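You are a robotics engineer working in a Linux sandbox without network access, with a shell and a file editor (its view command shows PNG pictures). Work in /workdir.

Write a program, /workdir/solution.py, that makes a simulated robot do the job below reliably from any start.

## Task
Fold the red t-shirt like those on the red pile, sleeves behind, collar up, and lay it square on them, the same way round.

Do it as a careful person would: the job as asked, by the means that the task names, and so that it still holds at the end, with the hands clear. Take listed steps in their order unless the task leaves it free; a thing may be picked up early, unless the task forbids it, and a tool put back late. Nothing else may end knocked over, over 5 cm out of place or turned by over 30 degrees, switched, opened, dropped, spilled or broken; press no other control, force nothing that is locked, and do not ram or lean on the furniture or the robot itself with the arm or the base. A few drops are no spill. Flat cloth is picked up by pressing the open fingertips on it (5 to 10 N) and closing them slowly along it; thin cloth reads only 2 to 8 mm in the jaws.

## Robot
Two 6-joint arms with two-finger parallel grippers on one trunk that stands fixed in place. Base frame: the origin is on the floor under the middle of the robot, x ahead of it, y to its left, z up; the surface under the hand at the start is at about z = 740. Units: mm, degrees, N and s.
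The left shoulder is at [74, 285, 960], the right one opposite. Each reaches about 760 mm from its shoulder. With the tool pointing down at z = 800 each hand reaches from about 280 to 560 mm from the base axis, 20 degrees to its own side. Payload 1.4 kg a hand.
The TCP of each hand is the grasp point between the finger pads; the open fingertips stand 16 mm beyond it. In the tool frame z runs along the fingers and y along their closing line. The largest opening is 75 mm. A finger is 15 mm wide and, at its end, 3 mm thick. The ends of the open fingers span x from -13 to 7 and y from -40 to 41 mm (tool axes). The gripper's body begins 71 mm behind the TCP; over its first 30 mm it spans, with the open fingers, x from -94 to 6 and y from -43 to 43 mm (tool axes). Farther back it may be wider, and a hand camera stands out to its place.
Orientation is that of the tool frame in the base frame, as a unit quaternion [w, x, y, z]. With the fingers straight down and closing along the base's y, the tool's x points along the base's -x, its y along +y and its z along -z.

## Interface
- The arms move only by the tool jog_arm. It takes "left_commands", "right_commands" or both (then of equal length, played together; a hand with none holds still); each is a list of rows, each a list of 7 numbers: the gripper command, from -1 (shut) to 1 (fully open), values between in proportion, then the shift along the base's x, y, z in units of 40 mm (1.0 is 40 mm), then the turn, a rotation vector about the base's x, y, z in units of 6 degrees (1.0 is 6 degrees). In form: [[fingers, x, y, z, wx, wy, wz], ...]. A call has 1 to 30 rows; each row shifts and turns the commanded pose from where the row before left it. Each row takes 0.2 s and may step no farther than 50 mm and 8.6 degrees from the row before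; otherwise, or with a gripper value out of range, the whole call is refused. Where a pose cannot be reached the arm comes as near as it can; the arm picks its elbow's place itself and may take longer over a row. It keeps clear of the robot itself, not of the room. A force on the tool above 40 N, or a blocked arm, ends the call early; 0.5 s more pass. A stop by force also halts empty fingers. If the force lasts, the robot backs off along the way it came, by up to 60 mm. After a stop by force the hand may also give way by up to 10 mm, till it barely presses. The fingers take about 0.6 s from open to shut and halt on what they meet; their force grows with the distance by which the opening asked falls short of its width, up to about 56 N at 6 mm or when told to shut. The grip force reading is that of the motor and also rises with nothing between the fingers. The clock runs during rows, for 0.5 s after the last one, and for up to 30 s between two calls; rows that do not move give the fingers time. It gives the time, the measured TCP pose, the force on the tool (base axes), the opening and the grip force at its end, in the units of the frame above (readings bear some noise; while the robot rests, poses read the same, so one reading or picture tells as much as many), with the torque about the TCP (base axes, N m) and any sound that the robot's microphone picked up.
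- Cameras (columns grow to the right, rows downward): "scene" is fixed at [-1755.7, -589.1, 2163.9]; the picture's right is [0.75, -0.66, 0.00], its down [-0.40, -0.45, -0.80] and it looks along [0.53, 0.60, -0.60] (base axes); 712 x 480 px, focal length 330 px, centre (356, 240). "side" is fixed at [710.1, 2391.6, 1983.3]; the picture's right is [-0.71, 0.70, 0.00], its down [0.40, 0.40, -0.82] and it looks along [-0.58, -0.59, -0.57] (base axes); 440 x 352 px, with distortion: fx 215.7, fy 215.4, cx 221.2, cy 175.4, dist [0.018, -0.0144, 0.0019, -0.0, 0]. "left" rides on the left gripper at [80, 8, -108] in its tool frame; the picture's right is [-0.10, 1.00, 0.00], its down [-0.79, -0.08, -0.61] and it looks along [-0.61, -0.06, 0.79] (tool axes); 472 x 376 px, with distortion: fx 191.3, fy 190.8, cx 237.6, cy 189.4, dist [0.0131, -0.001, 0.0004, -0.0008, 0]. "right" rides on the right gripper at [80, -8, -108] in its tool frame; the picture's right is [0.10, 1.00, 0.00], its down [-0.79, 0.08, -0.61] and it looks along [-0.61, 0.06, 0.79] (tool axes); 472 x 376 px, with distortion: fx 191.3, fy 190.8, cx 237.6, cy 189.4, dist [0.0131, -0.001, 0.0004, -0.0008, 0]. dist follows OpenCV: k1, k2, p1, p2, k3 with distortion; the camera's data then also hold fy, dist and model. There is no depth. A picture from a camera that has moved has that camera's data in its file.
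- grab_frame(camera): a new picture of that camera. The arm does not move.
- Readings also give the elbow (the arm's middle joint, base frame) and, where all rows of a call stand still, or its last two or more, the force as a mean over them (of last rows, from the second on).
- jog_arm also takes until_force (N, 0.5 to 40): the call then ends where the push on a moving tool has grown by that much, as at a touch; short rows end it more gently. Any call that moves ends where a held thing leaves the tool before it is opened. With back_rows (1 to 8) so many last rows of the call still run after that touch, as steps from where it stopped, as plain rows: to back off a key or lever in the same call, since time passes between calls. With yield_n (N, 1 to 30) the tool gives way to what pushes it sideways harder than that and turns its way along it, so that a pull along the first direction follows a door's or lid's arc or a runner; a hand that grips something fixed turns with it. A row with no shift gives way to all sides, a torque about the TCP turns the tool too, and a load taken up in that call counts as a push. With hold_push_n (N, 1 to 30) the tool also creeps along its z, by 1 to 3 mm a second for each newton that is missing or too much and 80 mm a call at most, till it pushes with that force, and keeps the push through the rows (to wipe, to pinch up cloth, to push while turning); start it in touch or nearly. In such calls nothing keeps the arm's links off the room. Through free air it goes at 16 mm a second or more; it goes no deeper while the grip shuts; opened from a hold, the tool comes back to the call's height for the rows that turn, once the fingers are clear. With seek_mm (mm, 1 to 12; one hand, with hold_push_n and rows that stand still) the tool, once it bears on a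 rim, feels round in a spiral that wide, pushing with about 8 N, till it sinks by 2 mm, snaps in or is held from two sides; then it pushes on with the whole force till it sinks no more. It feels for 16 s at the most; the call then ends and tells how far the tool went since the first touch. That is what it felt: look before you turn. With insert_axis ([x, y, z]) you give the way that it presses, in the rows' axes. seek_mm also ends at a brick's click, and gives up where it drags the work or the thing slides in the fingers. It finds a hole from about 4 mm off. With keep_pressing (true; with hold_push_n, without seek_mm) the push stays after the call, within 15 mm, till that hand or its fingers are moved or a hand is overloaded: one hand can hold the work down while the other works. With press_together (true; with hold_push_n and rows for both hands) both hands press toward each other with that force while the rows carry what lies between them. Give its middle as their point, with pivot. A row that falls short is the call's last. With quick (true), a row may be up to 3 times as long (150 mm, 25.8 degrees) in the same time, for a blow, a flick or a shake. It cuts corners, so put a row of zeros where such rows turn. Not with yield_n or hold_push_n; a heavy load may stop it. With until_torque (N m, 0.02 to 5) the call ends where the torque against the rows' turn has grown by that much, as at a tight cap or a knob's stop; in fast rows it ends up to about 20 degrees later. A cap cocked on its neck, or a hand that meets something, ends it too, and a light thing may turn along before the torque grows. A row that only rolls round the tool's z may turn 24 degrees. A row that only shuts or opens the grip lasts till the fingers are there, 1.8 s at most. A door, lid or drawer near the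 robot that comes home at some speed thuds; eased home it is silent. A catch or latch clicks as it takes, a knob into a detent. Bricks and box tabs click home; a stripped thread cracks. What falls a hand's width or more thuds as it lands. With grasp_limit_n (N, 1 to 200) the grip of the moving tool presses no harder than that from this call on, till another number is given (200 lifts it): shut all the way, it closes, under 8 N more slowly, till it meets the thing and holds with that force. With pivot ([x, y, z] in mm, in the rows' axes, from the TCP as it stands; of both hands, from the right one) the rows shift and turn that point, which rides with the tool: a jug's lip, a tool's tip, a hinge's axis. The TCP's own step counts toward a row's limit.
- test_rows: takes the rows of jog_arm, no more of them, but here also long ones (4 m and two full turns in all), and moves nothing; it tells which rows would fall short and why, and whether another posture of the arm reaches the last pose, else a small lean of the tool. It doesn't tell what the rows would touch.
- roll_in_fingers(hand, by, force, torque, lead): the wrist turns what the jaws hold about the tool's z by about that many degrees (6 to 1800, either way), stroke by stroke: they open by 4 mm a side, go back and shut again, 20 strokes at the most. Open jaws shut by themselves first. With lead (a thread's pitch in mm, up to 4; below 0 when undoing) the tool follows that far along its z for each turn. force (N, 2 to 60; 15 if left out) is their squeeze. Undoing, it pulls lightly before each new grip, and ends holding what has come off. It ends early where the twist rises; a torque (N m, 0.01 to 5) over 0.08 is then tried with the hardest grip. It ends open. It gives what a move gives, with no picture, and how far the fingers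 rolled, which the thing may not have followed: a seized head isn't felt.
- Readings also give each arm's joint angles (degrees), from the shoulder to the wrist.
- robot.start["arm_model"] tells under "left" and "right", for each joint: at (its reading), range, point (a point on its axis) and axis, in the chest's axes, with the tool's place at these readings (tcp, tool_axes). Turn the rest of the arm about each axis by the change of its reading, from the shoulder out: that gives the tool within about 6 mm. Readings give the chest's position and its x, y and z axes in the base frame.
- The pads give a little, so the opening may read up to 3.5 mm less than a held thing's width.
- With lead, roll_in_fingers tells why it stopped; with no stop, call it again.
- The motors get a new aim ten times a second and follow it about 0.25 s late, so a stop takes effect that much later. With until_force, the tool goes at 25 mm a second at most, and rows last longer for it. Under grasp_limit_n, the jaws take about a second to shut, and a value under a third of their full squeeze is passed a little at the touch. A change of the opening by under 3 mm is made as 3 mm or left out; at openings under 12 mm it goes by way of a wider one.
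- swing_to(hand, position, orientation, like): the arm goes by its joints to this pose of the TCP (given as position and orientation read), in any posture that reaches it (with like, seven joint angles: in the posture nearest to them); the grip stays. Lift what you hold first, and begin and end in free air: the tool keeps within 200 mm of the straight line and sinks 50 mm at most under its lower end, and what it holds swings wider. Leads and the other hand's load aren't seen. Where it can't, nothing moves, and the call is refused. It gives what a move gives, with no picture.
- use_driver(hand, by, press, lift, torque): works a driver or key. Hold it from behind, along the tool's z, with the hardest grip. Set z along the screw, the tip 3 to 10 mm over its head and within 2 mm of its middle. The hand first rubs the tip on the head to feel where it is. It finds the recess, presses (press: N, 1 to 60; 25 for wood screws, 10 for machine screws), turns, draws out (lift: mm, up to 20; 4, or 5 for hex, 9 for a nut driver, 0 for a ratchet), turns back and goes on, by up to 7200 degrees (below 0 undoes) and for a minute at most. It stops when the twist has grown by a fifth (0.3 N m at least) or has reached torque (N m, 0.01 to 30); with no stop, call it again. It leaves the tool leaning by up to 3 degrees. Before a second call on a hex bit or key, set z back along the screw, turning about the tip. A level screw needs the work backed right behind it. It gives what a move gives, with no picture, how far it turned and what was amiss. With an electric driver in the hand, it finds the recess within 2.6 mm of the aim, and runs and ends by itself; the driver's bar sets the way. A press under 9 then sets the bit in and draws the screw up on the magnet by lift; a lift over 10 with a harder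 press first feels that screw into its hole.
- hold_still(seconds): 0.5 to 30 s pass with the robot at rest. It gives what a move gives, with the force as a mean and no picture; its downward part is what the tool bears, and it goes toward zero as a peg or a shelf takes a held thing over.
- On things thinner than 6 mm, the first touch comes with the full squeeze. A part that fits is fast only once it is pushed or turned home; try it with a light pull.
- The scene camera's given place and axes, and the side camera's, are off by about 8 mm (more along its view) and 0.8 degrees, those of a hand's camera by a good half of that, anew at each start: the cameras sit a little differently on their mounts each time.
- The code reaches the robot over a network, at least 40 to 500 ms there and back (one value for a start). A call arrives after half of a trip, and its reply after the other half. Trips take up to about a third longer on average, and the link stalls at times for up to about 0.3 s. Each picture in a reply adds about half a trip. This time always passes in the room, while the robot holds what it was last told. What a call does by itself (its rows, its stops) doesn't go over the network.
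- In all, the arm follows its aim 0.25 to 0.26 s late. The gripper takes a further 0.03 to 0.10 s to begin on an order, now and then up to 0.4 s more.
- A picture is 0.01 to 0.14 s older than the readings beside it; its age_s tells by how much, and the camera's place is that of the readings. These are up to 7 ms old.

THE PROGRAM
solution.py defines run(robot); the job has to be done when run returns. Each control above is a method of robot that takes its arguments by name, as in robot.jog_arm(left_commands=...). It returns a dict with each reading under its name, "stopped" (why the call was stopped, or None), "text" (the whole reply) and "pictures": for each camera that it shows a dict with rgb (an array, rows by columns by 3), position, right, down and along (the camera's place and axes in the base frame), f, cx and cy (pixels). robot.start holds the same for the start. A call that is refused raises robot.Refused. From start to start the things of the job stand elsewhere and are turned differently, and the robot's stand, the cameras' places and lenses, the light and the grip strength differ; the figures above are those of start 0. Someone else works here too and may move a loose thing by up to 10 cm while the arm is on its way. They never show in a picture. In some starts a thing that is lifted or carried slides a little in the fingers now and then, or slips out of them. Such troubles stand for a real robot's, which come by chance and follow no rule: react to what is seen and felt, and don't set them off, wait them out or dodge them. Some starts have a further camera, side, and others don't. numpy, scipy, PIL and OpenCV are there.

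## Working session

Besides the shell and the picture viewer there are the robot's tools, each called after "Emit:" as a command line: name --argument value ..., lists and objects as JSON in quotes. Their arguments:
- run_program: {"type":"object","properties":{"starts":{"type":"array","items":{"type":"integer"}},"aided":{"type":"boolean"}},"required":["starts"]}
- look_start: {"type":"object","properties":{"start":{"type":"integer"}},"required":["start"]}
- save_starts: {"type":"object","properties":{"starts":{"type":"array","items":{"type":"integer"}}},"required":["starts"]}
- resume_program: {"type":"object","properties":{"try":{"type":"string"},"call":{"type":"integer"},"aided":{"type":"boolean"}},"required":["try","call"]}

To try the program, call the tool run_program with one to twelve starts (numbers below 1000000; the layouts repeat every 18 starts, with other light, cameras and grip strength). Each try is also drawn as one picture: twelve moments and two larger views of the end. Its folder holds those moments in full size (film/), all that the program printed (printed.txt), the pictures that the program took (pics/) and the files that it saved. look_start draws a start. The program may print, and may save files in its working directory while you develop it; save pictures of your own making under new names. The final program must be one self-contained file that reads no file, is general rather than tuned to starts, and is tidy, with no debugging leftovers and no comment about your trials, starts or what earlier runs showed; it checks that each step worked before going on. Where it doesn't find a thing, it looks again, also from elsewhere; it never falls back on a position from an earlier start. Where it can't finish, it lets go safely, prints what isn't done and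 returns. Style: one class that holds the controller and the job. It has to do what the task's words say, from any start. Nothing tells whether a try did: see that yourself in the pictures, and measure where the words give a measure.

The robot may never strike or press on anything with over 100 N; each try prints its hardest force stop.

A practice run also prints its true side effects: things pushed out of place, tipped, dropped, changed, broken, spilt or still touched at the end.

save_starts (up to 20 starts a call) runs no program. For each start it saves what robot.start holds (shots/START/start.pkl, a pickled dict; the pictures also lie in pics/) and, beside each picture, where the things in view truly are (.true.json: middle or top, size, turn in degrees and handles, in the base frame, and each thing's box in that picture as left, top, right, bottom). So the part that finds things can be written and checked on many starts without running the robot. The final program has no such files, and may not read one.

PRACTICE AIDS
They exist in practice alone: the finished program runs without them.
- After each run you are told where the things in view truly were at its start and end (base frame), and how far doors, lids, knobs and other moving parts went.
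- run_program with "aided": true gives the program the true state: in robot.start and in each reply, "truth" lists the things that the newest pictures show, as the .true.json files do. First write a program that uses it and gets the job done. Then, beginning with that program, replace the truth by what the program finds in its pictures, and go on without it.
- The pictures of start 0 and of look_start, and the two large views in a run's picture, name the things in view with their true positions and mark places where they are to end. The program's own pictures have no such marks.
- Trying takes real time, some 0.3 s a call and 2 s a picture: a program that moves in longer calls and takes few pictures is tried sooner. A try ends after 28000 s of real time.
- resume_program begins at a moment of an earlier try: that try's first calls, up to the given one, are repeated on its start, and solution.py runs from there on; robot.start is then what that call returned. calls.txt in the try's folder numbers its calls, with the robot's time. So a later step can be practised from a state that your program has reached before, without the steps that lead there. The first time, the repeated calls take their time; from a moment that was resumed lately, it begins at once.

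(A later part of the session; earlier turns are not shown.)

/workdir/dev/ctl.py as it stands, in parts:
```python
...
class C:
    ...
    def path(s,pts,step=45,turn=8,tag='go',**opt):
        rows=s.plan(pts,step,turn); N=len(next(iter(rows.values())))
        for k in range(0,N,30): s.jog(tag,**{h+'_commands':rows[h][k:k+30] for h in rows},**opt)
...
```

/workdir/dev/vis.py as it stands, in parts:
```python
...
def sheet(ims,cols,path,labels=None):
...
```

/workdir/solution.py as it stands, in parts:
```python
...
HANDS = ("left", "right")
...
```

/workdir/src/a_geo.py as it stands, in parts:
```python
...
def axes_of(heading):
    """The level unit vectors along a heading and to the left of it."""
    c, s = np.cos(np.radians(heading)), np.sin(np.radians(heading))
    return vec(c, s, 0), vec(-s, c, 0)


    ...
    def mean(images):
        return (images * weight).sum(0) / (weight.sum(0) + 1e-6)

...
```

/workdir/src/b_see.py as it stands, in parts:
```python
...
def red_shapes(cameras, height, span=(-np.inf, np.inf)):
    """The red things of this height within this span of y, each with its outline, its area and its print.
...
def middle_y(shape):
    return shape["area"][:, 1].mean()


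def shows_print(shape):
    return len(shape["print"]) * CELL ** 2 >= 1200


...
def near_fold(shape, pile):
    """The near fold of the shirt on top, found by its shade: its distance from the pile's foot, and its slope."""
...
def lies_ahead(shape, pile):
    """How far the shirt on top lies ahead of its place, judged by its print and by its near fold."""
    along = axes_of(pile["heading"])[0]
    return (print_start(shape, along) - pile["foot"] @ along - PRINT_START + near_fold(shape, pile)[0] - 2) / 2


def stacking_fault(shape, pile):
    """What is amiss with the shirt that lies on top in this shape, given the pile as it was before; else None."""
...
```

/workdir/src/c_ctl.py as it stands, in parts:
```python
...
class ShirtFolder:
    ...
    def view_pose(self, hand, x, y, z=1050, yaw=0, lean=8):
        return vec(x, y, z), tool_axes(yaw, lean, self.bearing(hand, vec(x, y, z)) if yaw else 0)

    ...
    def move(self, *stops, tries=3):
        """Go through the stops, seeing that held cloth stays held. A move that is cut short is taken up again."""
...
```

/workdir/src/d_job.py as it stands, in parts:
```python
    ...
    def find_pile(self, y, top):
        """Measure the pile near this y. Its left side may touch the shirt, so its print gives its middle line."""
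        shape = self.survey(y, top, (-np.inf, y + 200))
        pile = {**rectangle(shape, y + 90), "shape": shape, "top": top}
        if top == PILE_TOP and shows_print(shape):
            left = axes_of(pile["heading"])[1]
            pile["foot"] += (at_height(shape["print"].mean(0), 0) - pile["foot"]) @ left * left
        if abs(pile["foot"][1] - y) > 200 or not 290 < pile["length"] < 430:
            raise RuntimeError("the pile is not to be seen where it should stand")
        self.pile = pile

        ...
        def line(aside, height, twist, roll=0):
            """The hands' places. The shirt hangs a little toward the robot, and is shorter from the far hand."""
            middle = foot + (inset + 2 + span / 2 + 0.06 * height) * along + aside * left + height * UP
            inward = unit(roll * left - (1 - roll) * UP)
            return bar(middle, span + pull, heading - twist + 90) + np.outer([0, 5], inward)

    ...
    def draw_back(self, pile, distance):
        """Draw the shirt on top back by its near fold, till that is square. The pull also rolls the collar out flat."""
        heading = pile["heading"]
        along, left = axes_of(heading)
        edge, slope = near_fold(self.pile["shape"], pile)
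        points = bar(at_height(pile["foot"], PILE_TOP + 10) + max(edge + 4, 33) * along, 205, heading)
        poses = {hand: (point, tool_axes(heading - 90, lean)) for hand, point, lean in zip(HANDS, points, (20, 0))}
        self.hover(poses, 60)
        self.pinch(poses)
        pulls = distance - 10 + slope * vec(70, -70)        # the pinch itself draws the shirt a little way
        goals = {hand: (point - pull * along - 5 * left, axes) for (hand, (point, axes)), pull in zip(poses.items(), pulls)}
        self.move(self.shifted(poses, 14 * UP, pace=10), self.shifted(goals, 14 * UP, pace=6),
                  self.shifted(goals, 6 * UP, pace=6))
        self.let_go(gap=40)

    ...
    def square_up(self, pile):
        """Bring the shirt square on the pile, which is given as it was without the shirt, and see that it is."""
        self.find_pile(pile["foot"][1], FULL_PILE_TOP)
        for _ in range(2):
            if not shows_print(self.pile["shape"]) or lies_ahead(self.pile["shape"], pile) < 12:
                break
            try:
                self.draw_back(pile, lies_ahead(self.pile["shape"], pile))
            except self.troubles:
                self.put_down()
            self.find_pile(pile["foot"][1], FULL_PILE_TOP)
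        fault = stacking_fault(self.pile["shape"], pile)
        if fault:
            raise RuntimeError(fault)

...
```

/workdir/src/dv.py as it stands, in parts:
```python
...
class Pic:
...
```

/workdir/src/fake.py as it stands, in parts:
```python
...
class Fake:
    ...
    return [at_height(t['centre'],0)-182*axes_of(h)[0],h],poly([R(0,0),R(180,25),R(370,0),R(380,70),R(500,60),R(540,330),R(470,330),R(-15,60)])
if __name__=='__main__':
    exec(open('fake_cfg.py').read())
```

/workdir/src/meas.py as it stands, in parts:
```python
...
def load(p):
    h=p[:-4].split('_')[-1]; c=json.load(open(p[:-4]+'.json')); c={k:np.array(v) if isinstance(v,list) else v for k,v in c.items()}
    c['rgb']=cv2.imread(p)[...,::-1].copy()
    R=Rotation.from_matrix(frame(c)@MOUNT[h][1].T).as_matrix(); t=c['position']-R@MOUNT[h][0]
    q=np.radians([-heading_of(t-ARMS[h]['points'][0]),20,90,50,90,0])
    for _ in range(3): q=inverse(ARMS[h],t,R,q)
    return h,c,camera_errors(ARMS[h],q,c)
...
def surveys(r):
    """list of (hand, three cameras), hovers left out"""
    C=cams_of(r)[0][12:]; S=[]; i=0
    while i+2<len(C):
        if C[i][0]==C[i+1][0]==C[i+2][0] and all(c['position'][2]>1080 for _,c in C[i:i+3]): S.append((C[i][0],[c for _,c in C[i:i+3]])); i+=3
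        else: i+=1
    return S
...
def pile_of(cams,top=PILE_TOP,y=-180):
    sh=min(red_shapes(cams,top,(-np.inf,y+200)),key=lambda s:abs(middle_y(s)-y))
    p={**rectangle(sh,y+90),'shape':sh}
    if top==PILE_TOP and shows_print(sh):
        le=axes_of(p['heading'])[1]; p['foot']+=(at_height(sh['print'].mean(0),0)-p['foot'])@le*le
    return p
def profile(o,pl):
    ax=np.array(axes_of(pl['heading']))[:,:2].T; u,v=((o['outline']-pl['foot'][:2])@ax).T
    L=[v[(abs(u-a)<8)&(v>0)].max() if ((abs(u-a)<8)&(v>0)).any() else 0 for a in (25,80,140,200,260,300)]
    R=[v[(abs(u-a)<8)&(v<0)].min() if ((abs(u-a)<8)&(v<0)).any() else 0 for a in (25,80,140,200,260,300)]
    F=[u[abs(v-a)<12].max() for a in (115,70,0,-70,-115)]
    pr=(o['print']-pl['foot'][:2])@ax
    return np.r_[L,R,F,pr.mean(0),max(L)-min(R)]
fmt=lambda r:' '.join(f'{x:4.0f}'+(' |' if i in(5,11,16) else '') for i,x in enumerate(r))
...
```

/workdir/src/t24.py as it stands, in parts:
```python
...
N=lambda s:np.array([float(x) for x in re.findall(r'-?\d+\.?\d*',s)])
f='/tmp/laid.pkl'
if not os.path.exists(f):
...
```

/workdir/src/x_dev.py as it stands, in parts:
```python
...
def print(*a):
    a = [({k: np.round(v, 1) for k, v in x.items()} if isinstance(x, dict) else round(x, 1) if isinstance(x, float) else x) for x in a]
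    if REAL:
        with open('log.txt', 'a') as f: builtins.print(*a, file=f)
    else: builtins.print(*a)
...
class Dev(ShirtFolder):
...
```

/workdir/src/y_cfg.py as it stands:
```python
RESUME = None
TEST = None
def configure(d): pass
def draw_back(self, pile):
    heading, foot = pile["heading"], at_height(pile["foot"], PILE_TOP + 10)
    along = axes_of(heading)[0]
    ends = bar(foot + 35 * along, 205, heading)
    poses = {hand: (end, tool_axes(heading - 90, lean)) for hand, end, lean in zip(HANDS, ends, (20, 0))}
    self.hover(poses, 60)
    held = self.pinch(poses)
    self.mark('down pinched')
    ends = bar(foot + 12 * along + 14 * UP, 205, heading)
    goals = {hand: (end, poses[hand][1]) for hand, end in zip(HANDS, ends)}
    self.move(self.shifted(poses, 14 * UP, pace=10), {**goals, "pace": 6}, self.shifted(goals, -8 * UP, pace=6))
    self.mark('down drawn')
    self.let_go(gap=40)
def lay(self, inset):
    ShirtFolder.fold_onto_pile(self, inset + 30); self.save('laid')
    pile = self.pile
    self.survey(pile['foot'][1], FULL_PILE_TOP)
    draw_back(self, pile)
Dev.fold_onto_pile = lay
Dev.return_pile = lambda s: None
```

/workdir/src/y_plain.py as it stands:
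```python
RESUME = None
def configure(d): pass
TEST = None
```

```bash
cd /workdir; python3 - <<'E'
def sub(f,a,b):
    s=open(f).read(); assert s.count(a)==1,(f,a,s.count(a)); open(f,'w').write(s.replace(a,b))
D='src/d_job.py'
sub(D,'''        goals = {hand: (point - pull * along - 5 * left, axes) for (hand, (point, axes)), pull in zip(poses.items(), pulls)}
''','''        goals = {hand: (end, poses[hand][1]) for hand, end in zip(HANDS, points - np.outer(pulls, along) - 5 * left)}
''')
sub(D,'''            if not shows_print(self.pile["shape"]) or lies_ahead(self.pile["shape"], pile) < 12:
                break
            try:
                self.draw_back(pile, lies_ahead(self.pile["shape"], pile))
''','''            distance = lies_ahead(self.pile["shape"], pile) if shows_print(self.pile["shape"]) else 0
            if distance < 12:
                break
            try:
                self.draw_back(pile, distance)
''')
sub(D,'not 290 < pile["length"] < 430','not 290 < pile["length"] < 450')
E
awk 'length>120{print FILENAME": "FNR": "length}' src/[a-e]_*.py
cp src/y_plain.py src/y_cfg.py; sh mk; cd src; cat > t25.py <<'E'
import sys; sys.argv=['x','0']
src=open('fake.py').read().replace("if __name__=='__main__':","if 0:")
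exec(src); os.environ['V']='1'
D=pickle.load(open('/tmp/laid.pkl','rb'))
for name,cams,sh,pl,tr,pc in D:
    sh['cameras']=cams
    print(name,np.round(near_fold(sh,pl),2),round(lies_ahead(sh,pl)),stacking_fault(sh,pl),tr)
name,cams,sh,pl,tr,pc=D[-2]
f=Fake(0); d=Dev(f)
d.move({'left':d.view_pose('left',260,330,1000),'right':d.view_pose('right',408,-180,1090,0,28)})
print('--')
d.pile={'shape':sh}
d.draw_back(pl,35)
E
python3 t25.py; cd ..; sh mkfinal; python3 src/undefined.py
```

```text
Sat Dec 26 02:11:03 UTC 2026
034_start44 [ 7.8 -0. ] 11 None [13.7 -5.9]
034_start48 [9.6 0. ] 10 None [9.4 9.9]
034_start49 [ 7.  -0.1] 12 None [ 8.9 18.6]
034_start50 [3. 0.] 6 None [ 0.1 -0.3]
035_start51 [8.3 0. ] 4 None [12.8 10.7]
035_start54 [3. 0.] 4 None [9.2 2.3]
035_start63 [ 8.2 -0. ] 11 None [19.  13.6]
035_start65 [-1.7 -0. ] 1 None [12.7  2.7]
036_start55 [10.2 -0.1] 14 None [ 3.  24.3]
036_start59 [ 7.4 -0.1] 11 None [-3.9 13.1]
036_start60 [ 2.3 -0. ] 5 None [9.3 9. ]
036_start71 [ 5.  -0.1] 9 None [11.5 21.3]
037_start56 [15.4  0. ] 15 None [28.9  3.2]
037_start57 [15.3 -0. ] 21 None [19.4 22.8]
037_start58 [8.8 0. ] 10 None [10.8  8.7]
037_start61 [10.2 -0. ] 9 None [ 9.9 14.4]
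038_start108 [7.6 0. ] 3 None [nan nan]
038_start109 [ 5.9 -0. ] 10 None [nan nan]
038_start113 [11.8  0.1] 17 it sticks out over the pile [nan nan]
038_start117 [-5.2 -0.1] -6 None [nan nan]
039_start108 [4.4 0. ] 4 None [17.7  6.7]
039_start113 [10.8 -0.1] 12 None [-5.2 12.8]
039_start117 [16.8  0.1] 22 None [28.9 20.5]
039_start95 [ 3.8 -0. ] 7 None [-10.2  12.6]
040_start75 [8.6 0. ] 13 None [8.1 8. ]
040_start76 [-7.2 -0.1] -1 None [-7.4 -4.3]
040_start77 [12.7  0. ] 21 None [14.   9.9]
040_start81 [6.2 0. ] 4 None [4.9 7.2]
042_start49 [13.  0.] 17 it sticks out over the pile [14.5 17. ]
042_start75 [ 4.8 -0. ] 24 None [11.6 14.8]
042_start77 [28.2 -0. ] 35 it does not lie in the middle of the pile [25.2 25.1]
042_start95 [17.5  0.1] 27 it does not lie in the middle of the pile [28.2 24. ]
044_start76 [-4.8 -0. ] 0 None [12.4 -5. ]
045_start56 [8.2 0.1] 3 None [ 9.7 -0.6]
046_start120 [ 6.7 -0. ] 4 None [nan nan]
046_start121 [22.1  0.1] 36 it does not lie in the middle of the pile [nan nan]
046_start122 [12.1 -0. ] 17 it sticks out over the pile [nan nan]
046_start123 [0.9 0. ] 0 None [nan nan]
047_start82 [27.3 -0.1] 26 it does not lie in the middle of the pile [10.7 39.3]
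047_start82 [-5.6 -0.1] -9 None [-16.3  16.1]
047_start83 [29.5 -0. ] 32 it does not lie in the middle of the pile [42.6 27.1]
047_start83 [-1.8 -0. ] -3 None [13.2 -3.3]
047_start84 [30.6 -0. ] 33 it does not lie in the middle of the pile [35.2 26.8]
047_start84 [ 0.6 -0. ] 0 None [ 9.1 -1.2]
047_start85 [36.2  0. ] 35 it does not lie in the middle of the pile [37.5 38.1]
047_start85 [ 1.5 -0. ] -2 None [ 3.2 11.1]
[7: arm 196 body 154 table 268 dq 11] [258 330 1016] [400 -180 1104]
--
[14: arm 60 body 153 table 167 dq 9] [343 -85 871] [326 -295 872]
   pinch at [342 -90 786][-94 20] [326 -295 786][-94 0]
[4: arm 60 body 163 table 85 dq 7] [343 -85 789] [326 -295 790]
[12: arm 60 body 163 table 82 dq 0] [343 -85 786] [326 -295 787]
[10: arm 60 body 138 table 92 dq 2] [317 -88 807] [301 -298 808]
[8: arm 60 body 138 table 103 dq 10] [319 -69 914] [301 -298 918]
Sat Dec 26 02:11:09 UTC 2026
unused local turn in corrected
unused local grain_weight in fit_errors
unused local points in fit_errors
unused local values in fit_errors
unused local weights in fit_errors
unused local rays in fit_errors
unused local along in evenly
unused local by in shifted
unused local hands in move
unused local hand in survey
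unused local least in pinch
unused local sweep in let_go
unused local by in let_go
unused local ends in spread_out
unused local lengths in spread_out
unused local ends in fold_hem
unused local leads in pushing_poses
unused local contact in push
unused local low in fold_onto_pile
unused globals {'run'}
missing attrs set()
unused {'work', '__init__'}
```

Emit:
run_program --starts '[124,125,126,127]'

```text
start 124: the program ran to its end; ended at 333 s after 168 calls; force stops 1, the hardest at 40 N; side effects: none; picture: runs/048_start124/film.png
truly, at the start (base frame, mm): red t-shirt middle [400.0, -3.0, 756.0], its own corners (two of the hem, then the upper outer ends) [[330.0, 381.0, 743.0], [527.0, 69.0, 742.0], [549.0, -59.0, 741.0], [492.0, -140.0, 741.0]], the middle of its top edge [291.0, -218.0, 746.0], 33% lying open; folded red t-shirt middle [399.0, -439.0, 769.0], turned -95.0 degrees; folded red t-shirt middle [404.0, -442.0, 749.0], turned -97.0 degrees
truly, at the end (base frame, mm): red t-shirt middle [398.0, -433.0, 792.0], its own corners (two of the hem, then the upper outer ends) [[516.0, -420.0, 781.0], [499.0, -500.0, 797.0], [465.0, -403.0, 788.0], [466.0, -472.0, 780.0]], the middle of its top edge [586.0, -432.0, 781.0], 29% lying open; folded red t-shirt middle [411.0, -436.0, 769.0], turned -95.0 degrees; folded red t-shirt middle [414.0, -441.0, 749.0], turned -95.0 degrees

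start 125: the program ran to its end; ended at 342 s after 152 calls; force stops 0; side effects: none; picture: runs/048_start125/film.png
truly, at the start (base frame, mm): red t-shirt middle [473.0, 101.0, 756.0], its own corners (two of the hem, then the upper outer ends) [[453.0, 490.0, 743.0], [608.0, 156.0, 742.0], [613.0, 26.0, 741.0], [547.0, -47.0, 741.0]], the middle of its top edge [337.0, -98.0, 746.0], 33% lying open; folded red t-shirt middle [491.0, -362.0, 769.0], turned -86.0 degrees; folded red t-shirt middle [495.0, -355.0, 749.0], turned -89.0 degrees
truly, at the end (base frame, mm): red t-shirt middle [480.0, -360.0, 792.0], its own corners (two of the hem, then the upper outer ends) [[592.0, -355.0, 786.0], [592.0, -440.0, 797.0], [553.0, -318.0, 788.0], [568.0, -417.0, 782.0]], the middle of its top edge [652.0, -354.0, 782.0], 28% lying open; folded red t-shirt middle [500.0, -357.0, 769.0], turned -86.0 degrees; folded red t-shirt middle [504.0, -353.0, 749.0], turned -87.0 degrees

start 126: the program ran to its end; ended at 407 s after 193 calls; force stops 0; side effects: none; picture: runs/048_start126/film.png
truly, at the start (base frame, mm): red t-shirt middle [386.0, -118.0, 756.0], its own corners (two of the hem, then the upper outer ends) [[383.0, 272.0, 743.0], [523.0, -69.0, 742.0], [523.0, -199.0, 741.0], [453.0, -269.0, 741.0]], the middle of its top edge [242.0, -311.0, 746.0], 33% lying open; folded red t-shirt middle [495.0, -555.0, 769.0], turned -88.0 degrees; folded red t-shirt middle [500.0, -550.0, 749.0], turned -90.0 degrees
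truly, at the end (base frame, mm): red t-shirt middle [483.0, -557.0, 791.0], its own corners (two of the hem, then the upper outer ends) [[630.0, -529.0, 781.0], [596.0, -599.0, 784.0], [521.0, -527.0, 790.0], [559.0, -600.0, 780.0]], the middle of its top edge [659.0, -546.0, 781.0], 28% lying open; folded red t-shirt middle [504.0, -550.0, 769.0], turned -88.0 degrees; folded red t-shirt middle [505.0, -548.0, 749.0], turned -89.0 degrees

start 127: the program ran to its end; ended at 280 s after 139 calls; force stops 0; side effects: none; picture: runs/048_start127/film.png
truly, at the start (base frame, mm): red t-shirt middle [389.0, 81.0, 756.0], its own corners (two of the hem, then the upper outer ends) [[336.0, 467.0, 743.0], [519.0, 147.0, 742.0], [535.0, 19.0, 741.0], [475.0, -60.0, 741.0]], the middle of its top edge [271.0, -129.0, 746.0], 32% lying open; folded red t-shirt middle [426.0, -353.0, 769.0], turned -98.0 degrees; folded red t-shirt middle [431.0, -353.0, 749.0], turned -100.0 degrees
truly, at the end (base frame, mm): red t-shirt middle [399.0, -360.0, 790.0], its own corners (two of the hem, then the upper outer ends) [[488.0, -384.0, 785.0], [517.0, -463.0, 784.0], [466.0, -330.0, 788.0], [490.0, -430.0, 787.0]], the middle of its top edge [583.0, -390.0, 781.0], 29% lying open; folded red t-shirt middle [451.0, -350.0, 769.0], turned -96.0 degrees; folded red t-shirt middle [454.0, -358.0, 749.0], turned -98.0 degrees
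Not done: the shirt folded neatly on the pile (it does not lie in the middle of the pile).
```

```bash
cd /workdir; cat > src/m2.py <<'E'
# stages of final-build runs: halved, laid, drawn back, end
from meas import *
def one(r):
    S=surveys(r); last=max(i for i,s in enumerate(S) if s[0]=='left')
    pl=pile_of(S[last-1][1]); al,le=axes_of(pl['heading']); y=pl['foot'][1]-15
    ims=[Pic(S[last][1],748,(200,720),(-60,560),620/400).im]; txt=f"{os.path.basename(r)} pile {pl['foot'][:2]} {pl['heading']:.1f}\n{'pile':>8} {fmt(profile(pl['shape'],pl))}"
    after=[]
    for _,cams in S[last+1:]:
        o=min(red_shapes(cams,800),key=lambda s:abs(middle_y(s)+200))
        if abs(middle_y(o)-middle_y(pl['shape']))>45 or len(after)==3: break
        o2=min(red_shapes(cams,792),key=lambda s:abs(middle_y(s)+200)); o2['cameras']=cams
        after.append(cams); txt+=f"\n{'after':>8} {fmt(profile(o,pl))} ahead {lies_ahead(o2,pl):.0f} fold {near_fold(o2,pl)[0]:.0f} {250*near_fold(o2,pl)[1]:.0f}"
    for cams in (after[0],after[-1]):
        pic=Pic(cams,797,(250,700),(y-200,y+200),1.0); pic.line(pl['shape']['outline'][pl['shape']['outline'][:,1]<y+170][::5],(255,255,255),True); ims.append(pic.im)
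    o=min(red_shapes(S[-1][1],792),key=middle_y); c=o['area'].mean(0)
    ims.append(Pic(S[-1][1],797,(c[0]-225,c[0]+225),(c[1]-200,c[1]+200),1.0).im)
    return np.vstack([i[:,:400] for i in ims]),txt
if __name__=='__main__':
    runs=[r for a in sys.argv[1:] for r in sorted(glob.glob(f'/workdir/runs/{a}*'))]
    out=Pool(2).map(one,runs); print('\n'.join(t for _,t in out))
    h=min(i.shape[0] for i,_ in out); sheet([i[:h] for i,_ in out],min(4,len(runs)),'/workdir/v/a.png',[r[14:] for r in runs])
E
cd src; python3 m2.py 048
```

```text
048_start124 pile [ 292.3 -188.7] -4.5
    pile  210  214  219  224  228  137 | -136 -134 -134 -135 -135 -135 |  323  339  330  342  326 |  110   -0  364
   after  136  142  145  146  143  141 | -134 -134 -133 -129 -135 -139 |  351  342  342  365  350 |  158   10  285 ahead 29 fold 25 0
   after  138  142  143  146  149  151 | -137 -134 -132 -126 -127 -127 |  341  338  338  344  343 |  127    9  289 ahead -1 fold -0 0
048_start125 pile [ 297.6 -189.3] -4.6
    pile  211  215  220  225  135  134 | -136 -133 -134 -135 -134 -134 |  320  334  326  336  324 |  111    0  360
   after  131  132  134  134  134  132 | -135 -129 -129 -126 -128 -134 |  339  361  355  357  339 |  184    6  270 ahead 49 fold 45 -8
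   after  132  133  133  132  129  127 | -134 -132 -132 -133 -137 -130 |  338  337  324  330  314 |  127    3  270 ahead -4 fold -5 -0
048_start126 pile [ 297.  -187.4] -5.2
    pile  209  214  220  225  136  135 | -133 -132 -131 -134 -134 -134 |  324  338  331  338  327 |  113    0  359
   after  130  130  131  131  131  130 | -133 -136 -136 -134 -132 -133 |  347  351  347  358  346 |  153    5  267 ahead 30 fold 35 12
   after  131  132  131  133  135  133 | -141 -139 -134 -130 -127 -126 |  323  334  318  331  328 |  115    7  276 ahead -4 fold 2 4
048_start127 pile [ 284.4 -191.1] -3.1
    pile  211  214  218  221  224  138 | -136 -133 -133 -134 -135 -133 |  324  340  333  341  328 |  113    0  360
   after  133  132  127  129  132  133 |  -25 -135 -134 -131 -136 -144 |  354  354  341  358  342 |  204   -8  278 ahead 77 fold 75 -0
   after  132  131  123  127  128  127 | -142 -139 -142 -148 -145 -127 |  313  320  311  321  306 |   97   -6  280 ahead -27 fold -26 -18
```

View /workdir/v/a.png

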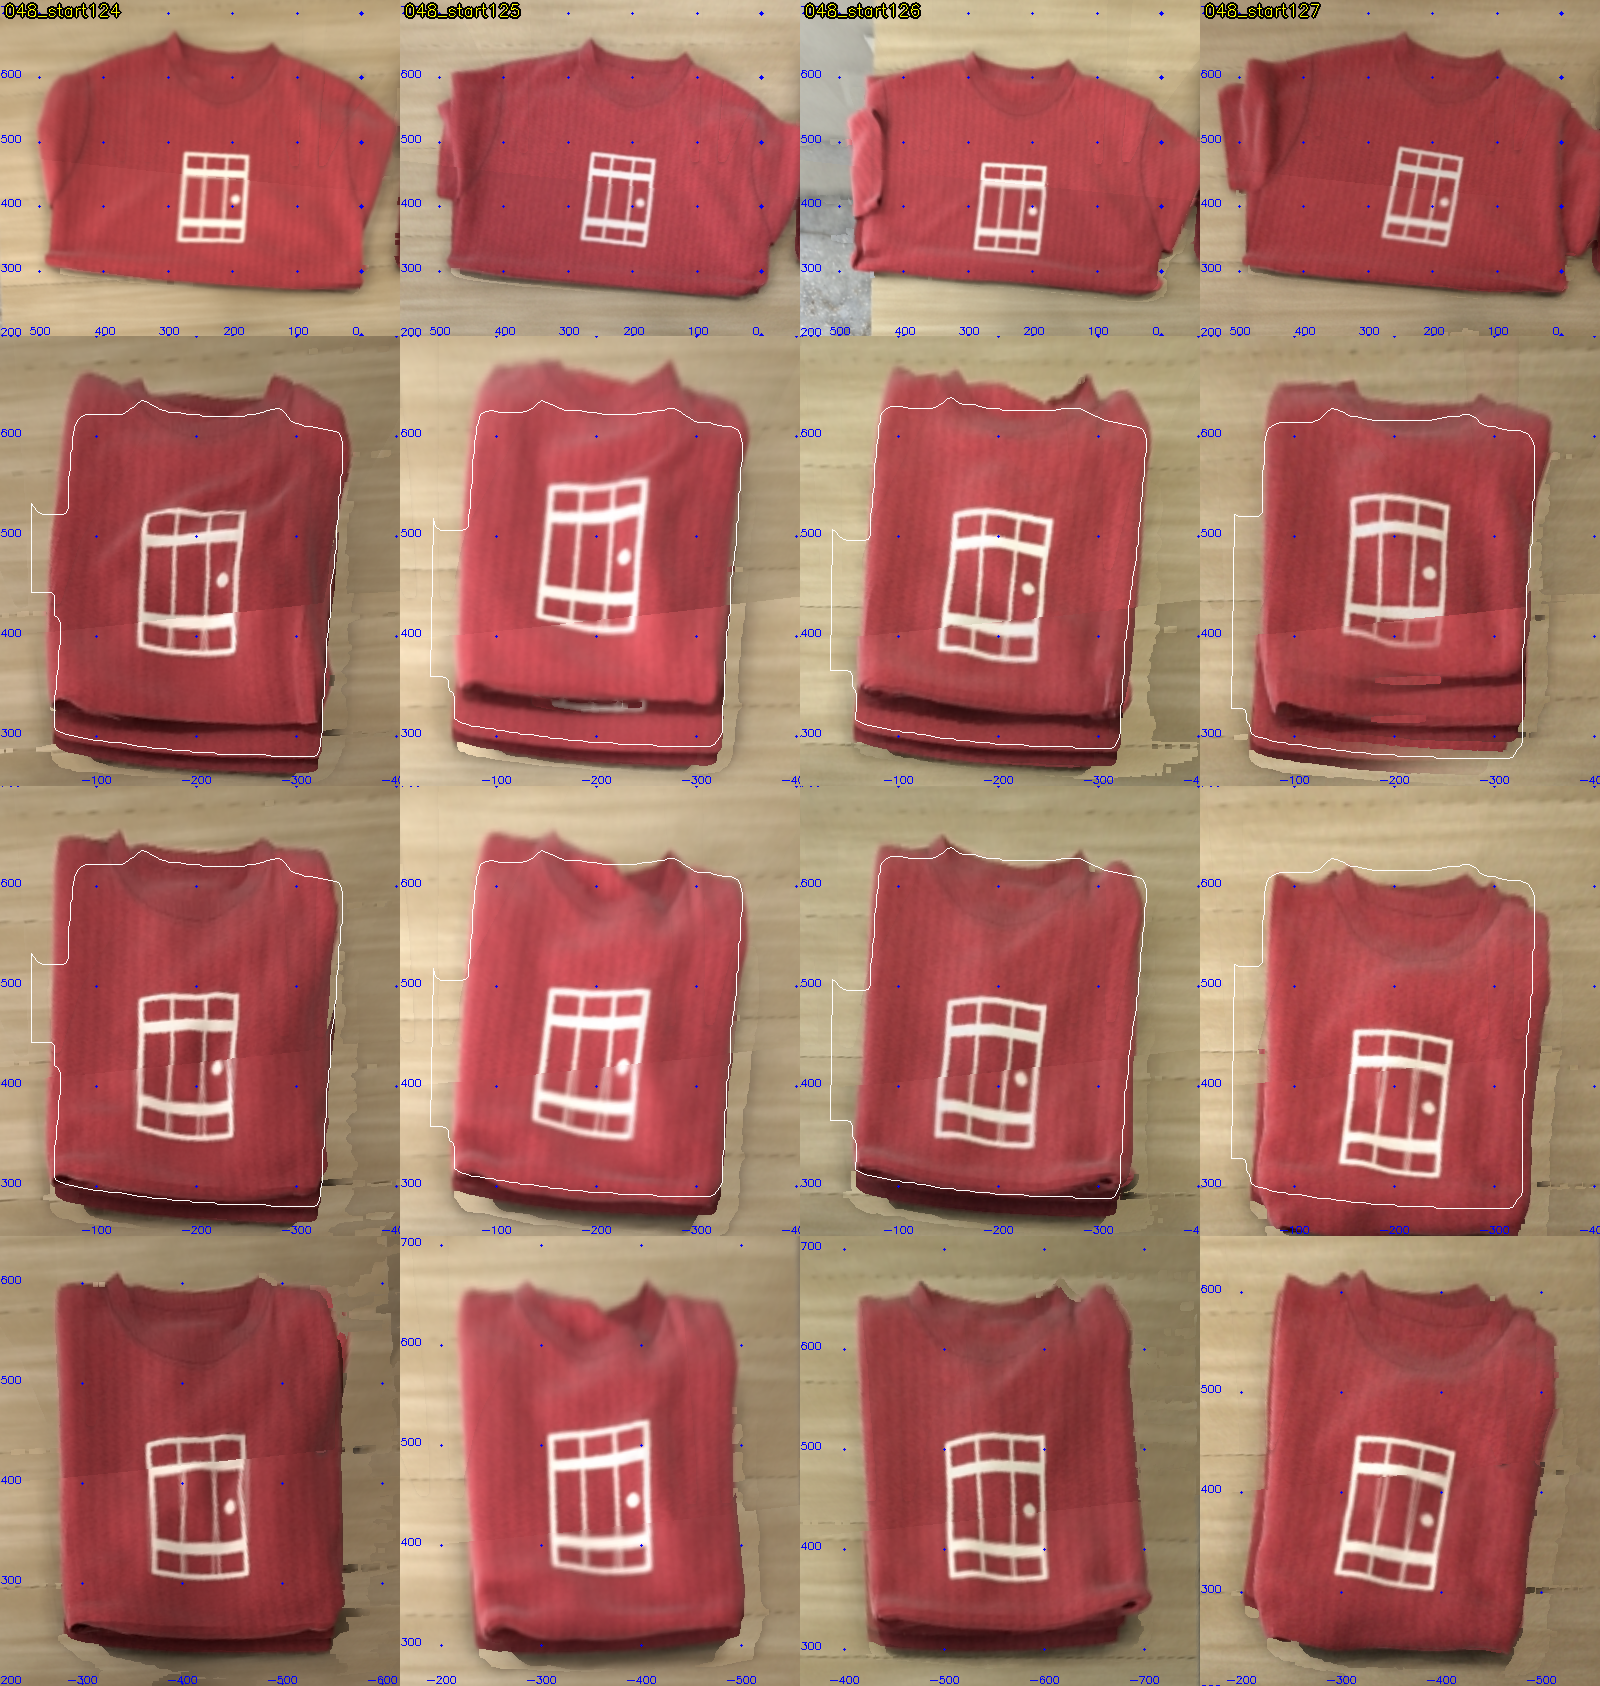

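```bash
cd /workdir; python3 - <<'E'
import glob,cv2,numpy as np
rows=[]
for s in (127,125):
    P=sorted(glob.glob(f'runs/048_start{s}/pics/*_[lr]*.png')); hands=[p[-8:-4] for p in P]
    ll=max(i for i,h in enumerate(hands) if h=='left')
    print([p[-13:] for p in P[ll:]])
    for S in (P[ll+2:ll+5],P[ll+5:ll+8]):
        rows.append(np.hstack([cv2.resize(cv2.imread(p)[:300],None,fx=1.2,fy=1.2,interpolation=cv2.INTER_CUBIC) for p in S]))
cv2.imwrite('v/a.png',np.vstack(rows))
E
tail -75 runs/048_start127/calls.txt | cut -c1-200 | head -60
```

```text
['/111_left.png', '112_right.png', '132_right.png', '134_right.png', '136_right.png', '146_right.png', '148_right.png', '150_right.png', '161_right.png', '163_right.png', '166_right.png']
['/130_left.png', '131_right.png', '151_right.png', '153_right.png', '155_right.png', '165_right.png', '167_right.png', '169_right.png', '180_right.png', '182_right.png', '185_right.png']
65 128.6 s jog_arm
66 128.6 s grab_frame
67 130.4 s jog_arm
68 130.4 s grab_frame
69 136.1 s jog_arm
70 137.1 s jog_arm
71 138.3 s jog_arm
72 139.4 s jog_arm
73 140.6 s jog_arm
74 142.1 s jog_arm
75 143.7 s jog_arm
76 144.5 s jog_arm
77 147.7 s jog_arm
78 147.8 s grab_frame
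79 149.7 s jog_arm
80 149.7 s grab_frame
81 151.3 s jog_arm
82 151.4 s grab_frame
83 154.3 s jog_arm
84 155.0 s jog_arm
85 155.1 s grab_frame
86 157.0 s jog_arm
87 157.0 s grab_frame
88 158.8 s jog_arm
89 158.8 s grab_frame
90 162.0 s jog_arm
91 165.2 s jog_arm
92 165.3 s grab_frame
93 165.4 s grab_frame
94 166.9 s jog_arm
95 176.7 s jog_arm
96 178.6 s jog_arm
97 180.7 s jog_arm
98 182.1 s jog_arm
99 184.3 s jog_arm
100 186.9 s jog_arm
101 193.0 s jog_arm
102 193.9 s jog_arm
103 203.4 s jog_arm
104 206.9 s jog_arm
105 213.8 s jog_arm
106 216.5 s jog_arm
107 220.2 s jog_arm
108 222.5 s jog_arm
109 222.5 s grab_frame
110 224.4 s jog_arm
111 224.4 s grab_frame
112 226.1 s jog_arm
113 226.1 s grab_frame
114 230.9 s jog_arm
115 232.4 s jog_arm
116 241.9 s jog_arm
117 246.4 s jog_arm
118 249.1 s jog_arm
119 252.4 s jog_arm
120 255.6 s jog_arm
121 255.7 s grab_frame
122 257.6 s jog_arm
123 257.6 s grab_frame
124 259.3 s jog_arm
```

View /workdir/v/a.png

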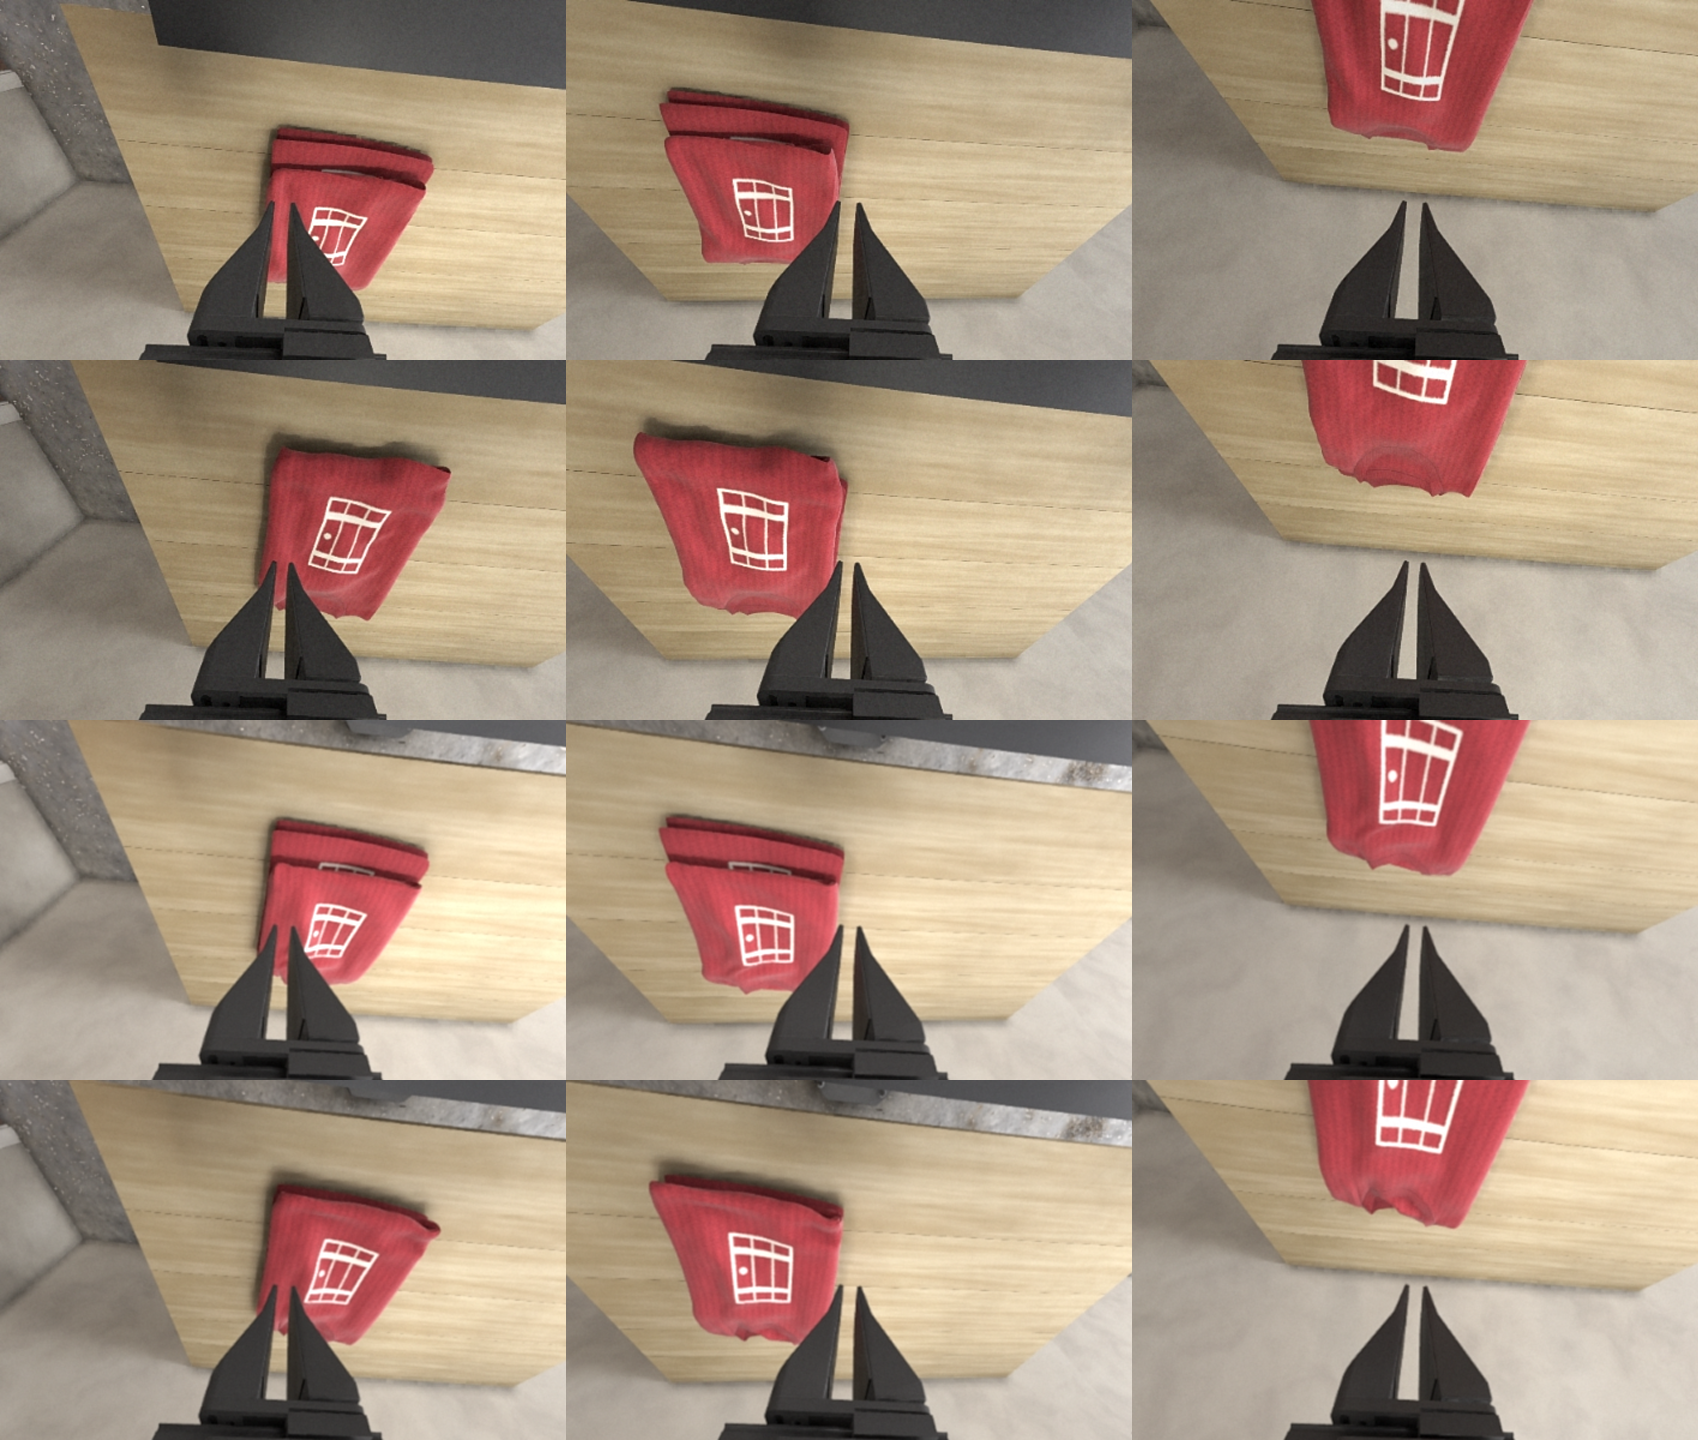

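```bash
cd /workdir; python3 - <<'E'
import json,glob,numpy as np
np.set_printoptions(precision=3,suppress=True)
for s in (127,125,124,126):
    P=sorted(glob.glob(f'runs/048_start{s}/pics/*_right.json'))[-15:]
    print(s)
    for p in P:
        c=json.load(open(p)); print(p[-14:-5],np.round(c['position']),np.array(c['along']),np.array(c['right']),c.get('age_s'))
E
cd src; python3 - <<'E'
from meas import *
r='/workdir/runs/048_start127'; S=surveys(r); last=max(i for i,s in enumerate(S) if s[0]=='left')
ims=[]
for k in (last-1,last+1,last+2):
    for c in S[k][1]: ims.append(Pic([c],790 if k>last else 776,(150,750),(-420,30),1.0).im)
sheet(ims,3,'/workdir/v/a.png',[str(i) for i in range(9)])
E
```

```text
127
080_right [ 151. -225. 1149.] [ 0.659  0.083 -0.748] [-0.077  0.996  0.043] 0.113
083_right [ 266. -338. 1169.] [ 0.881  0.063 -0.468] [-0.074  0.997 -0.005] 0.104
095_right [ 148. -299. 1146.] [ 0.682  0.062 -0.729] [-0.065  0.998  0.024] 0.099
097_right [ 157.  -86. 1152.] [ 0.647  0.081 -0.758] [-0.071  0.996  0.045] 0.103
099_right [ 266. -185. 1168.] [ 0.876  0.05  -0.48 ] [-0.077  0.996 -0.037] 0.088
112_right [390.  63. 883.] [ 0.907 -0.099 -0.409] [ 0.093  0.995 -0.034] 0.09
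132_right [ 147. -320. 1142.] [ 0.671  0.061 -0.739] [-0.074  0.997  0.016] 0.093
134_right [ 154.  -95. 1152.] [ 0.649  0.079 -0.757] [-0.071  0.997  0.043] 0.097
136_right [ 267. -205. 1166.] [ 0.877  0.047 -0.478] [-0.073  0.997 -0.035] 0.102
146_right [ 148. -318. 1146.] [ 0.682  0.05  -0.73 ] [-0.063  0.998  0.009] 0.105
148_right [ 157.  -94. 1151.] [ 0.651  0.082 -0.755] [-0.078  0.996  0.041] 0.116
150_right [ 267. -203. 1167.] [ 0.878  0.045 -0.477] [-0.071  0.997 -0.035] 0.1
161_right [ 154. -466. 1148.] [ 0.668  0.033 -0.743] [-0.068  0.998 -0.018] 0.106
163_right [ 150. -246. 1149.] [ 0.667  0.081 -0.741] [-0.079  0.996  0.038] 0.086
166_right [ 266. -358. 1167.] [ 0.883  0.061 -0.466] [-0.072  0.997 -0.006] 0.101
125
101_right [ 161. -179. 1148.] [ 0.697  0.081 -0.712] [-0.048  0.997  0.065] 0.113
103_right [ 278. -292. 1164.] [ 0.91   0.028 -0.414] [-0.034  0.999 -0.008] 0.109
115_right [ 158. -312. 1145.] [ 0.731  0.023 -0.682] [-0.03   1.     0.002] 0.111
117_right [ 160.  -85. 1152.] [ 0.687  0.09  -0.721] [-0.042  0.996  0.084] 0.113
119_right [ 276. -198. 1168.] [ 0.909  0.035 -0.416] [-0.041  0.999 -0.005] 0.099
131_right [402.  85. 879.] [ 0.95  -0.06  -0.307] [0.07  0.997 0.022] 0.095
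151_right [ 159. -310. 1146.] [ 0.734  0.035 -0.679] [-0.04   0.999  0.008] 0.102
153_right [ 163.  -80. 1149.] [ 0.685  0.097 -0.722] [-0.046  0.995  0.089] 0.101
155_right [ 278. -191. 1168.] [ 0.906  0.038 -0.421] [-0.044  0.999 -0.004] 0.114
165_right [ 157. -308. 1145.] [ 0.729  0.029 -0.684] [-0.037  0.999  0.003] 0.105
167_right [ 165.  -80. 1151.] [ 0.689  0.097 -0.718] [-0.043  0.995  0.093] 0.091
169_right [ 278. -191. 1169.] [ 0.908  0.035 -0.418] [-0.038  0.999 -0.001] 0.117
180_right [ 161. -462. 1149.] [ 0.701 -0.014 -0.713] [-0.041  0.997 -0.06 ] 0.092
182_right [ 158. -232. 1146.] [ 0.714  0.071 -0.696] [-0.049  0.997  0.052] 0.091
185_right [ 277. -351. 1168.] [ 0.911  0.031 -0.41 ] [-0.039  0.999 -0.011] 0.097
124
117_right [ 171.  -96. 1152.] [ 0.67   0.057 -0.74 ] [-0.029  0.998  0.051] 0.031
119_right [ 278. -209. 1166.] [ 0.89  -0.001 -0.456] [-0.02   0.999 -0.042] 0.051
131_right [425.  62. 868.] [ 0.97  -0.038 -0.239] [ 0.027  0.998 -0.05 ] 0.026
151_right [ 150. -320. 1144.] [ 0.702  0.019 -0.712] [-0.028  1.    -0.001] 0.025
153_right [ 169.  -96. 1149.] [ 0.669  0.056 -0.741] [-0.029  0.998  0.049] 0.025
155_right [ 274. -209. 1168.] [ 0.891 -0.001 -0.455] [-0.018  0.999 -0.038] 0.048
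165_right [ 150. -319. 1145.] [ 0.698  0.011 -0.716] [-0.022  1.    -0.006] 0.045
168_right [ 168.  -96. 1152.] [ 0.67   0.056 -0.74 ] [-0.027  0.998  0.052] 0.025
170_right [ 276. -211. 1167.] [ 0.892  0.001 -0.452] [-0.02   0.999 -0.036] 0.051
181_right [ 148. -419. 1148.] [ 0.676 -0.011 -0.737] [-0.018  0.999 -0.03 ] 0.053
183_right [ 160. -198. 1150.] [ 0.673  0.047 -0.738] [-0.032  0.999  0.035] 0.053
185_right [ 269. -312. 1168.] [ 0.891 -0.    -0.454] [-0.016  0.999 -0.031] 0.039
196_right [ 145. -538. 1148.] [ 0.676 -0.025 -0.737] [-0.027  0.998 -0.06 ] 0.048
198_right [ 153. -311. 1145.] [ 0.703  0.023 -0.711] [-0.028  1.     0.005] 0.024
200_right [ 263. -432. 1164.] [ 0.895  0.005 -0.447] [-0.014  1.    -0.016] 0.031
126
166_right [ 158. -321. 1142.] [ 0.714  0.086 -0.695] [-0.136  0.991 -0.016] 0.045
168_right [ 162.  -94. 1145.] [ 0.682  0.139 -0.718] [-0.143  0.988  0.056] 0.033
170_right [ 277. -204. 1162.] [ 0.899  0.087 -0.43 ] [-0.126  0.99  -0.062] 0.045
179_right [ 157. -320. 1142.] [ 0.711  0.078 -0.698] [-0.131  0.991 -0.022] 0.026
181_right [ 162.  -93. 1144.] [ 0.683  0.142 -0.717] [-0.145  0.988  0.058] 0.024
184_right [ 276. -203. 1164.] [ 0.899  0.089 -0.429] [-0.127  0.99  -0.062] 0.026
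195_right [ 160. -437. 1146.] [ 0.681  0.051 -0.73 ] [-0.135  0.989 -0.056] 0.041
197_right [ 159. -211. 1145.] [ 0.689  0.124 -0.714] [-0.146  0.989  0.03 ] 0.045
199_right [ 276. -323. 1166.] [ 0.901  0.08  -0.426] [-0.118  0.991 -0.064] 0.023
210_right [ 162. -544. 1146.] [ 0.683  0.032 -0.729] [-0.141  0.986 -0.088] 0.043
212_right [ 158. -328. 1143.] [ 0.713  0.089 -0.696] [-0.139  0.99  -0.015] 0.035
214_right [ 276. -446. 1163.] [ 0.902  0.085 -0.423] [-0.12   0.991 -0.059] 0.026
225_right [ 163. -545. 1143.] [ 0.681  0.033 -0.732] [-0.139  0.987 -0.085] 0.048
227_right [ 163. -455. 1146.] [ 0.687  0.054 -0.725] [-0.135  0.989 -0.054] 0.045
229_right [ 273. -573. 1156.] [ 0.93   0.052 -0.364] [-0.101  0.988 -0.116] 0.029
```

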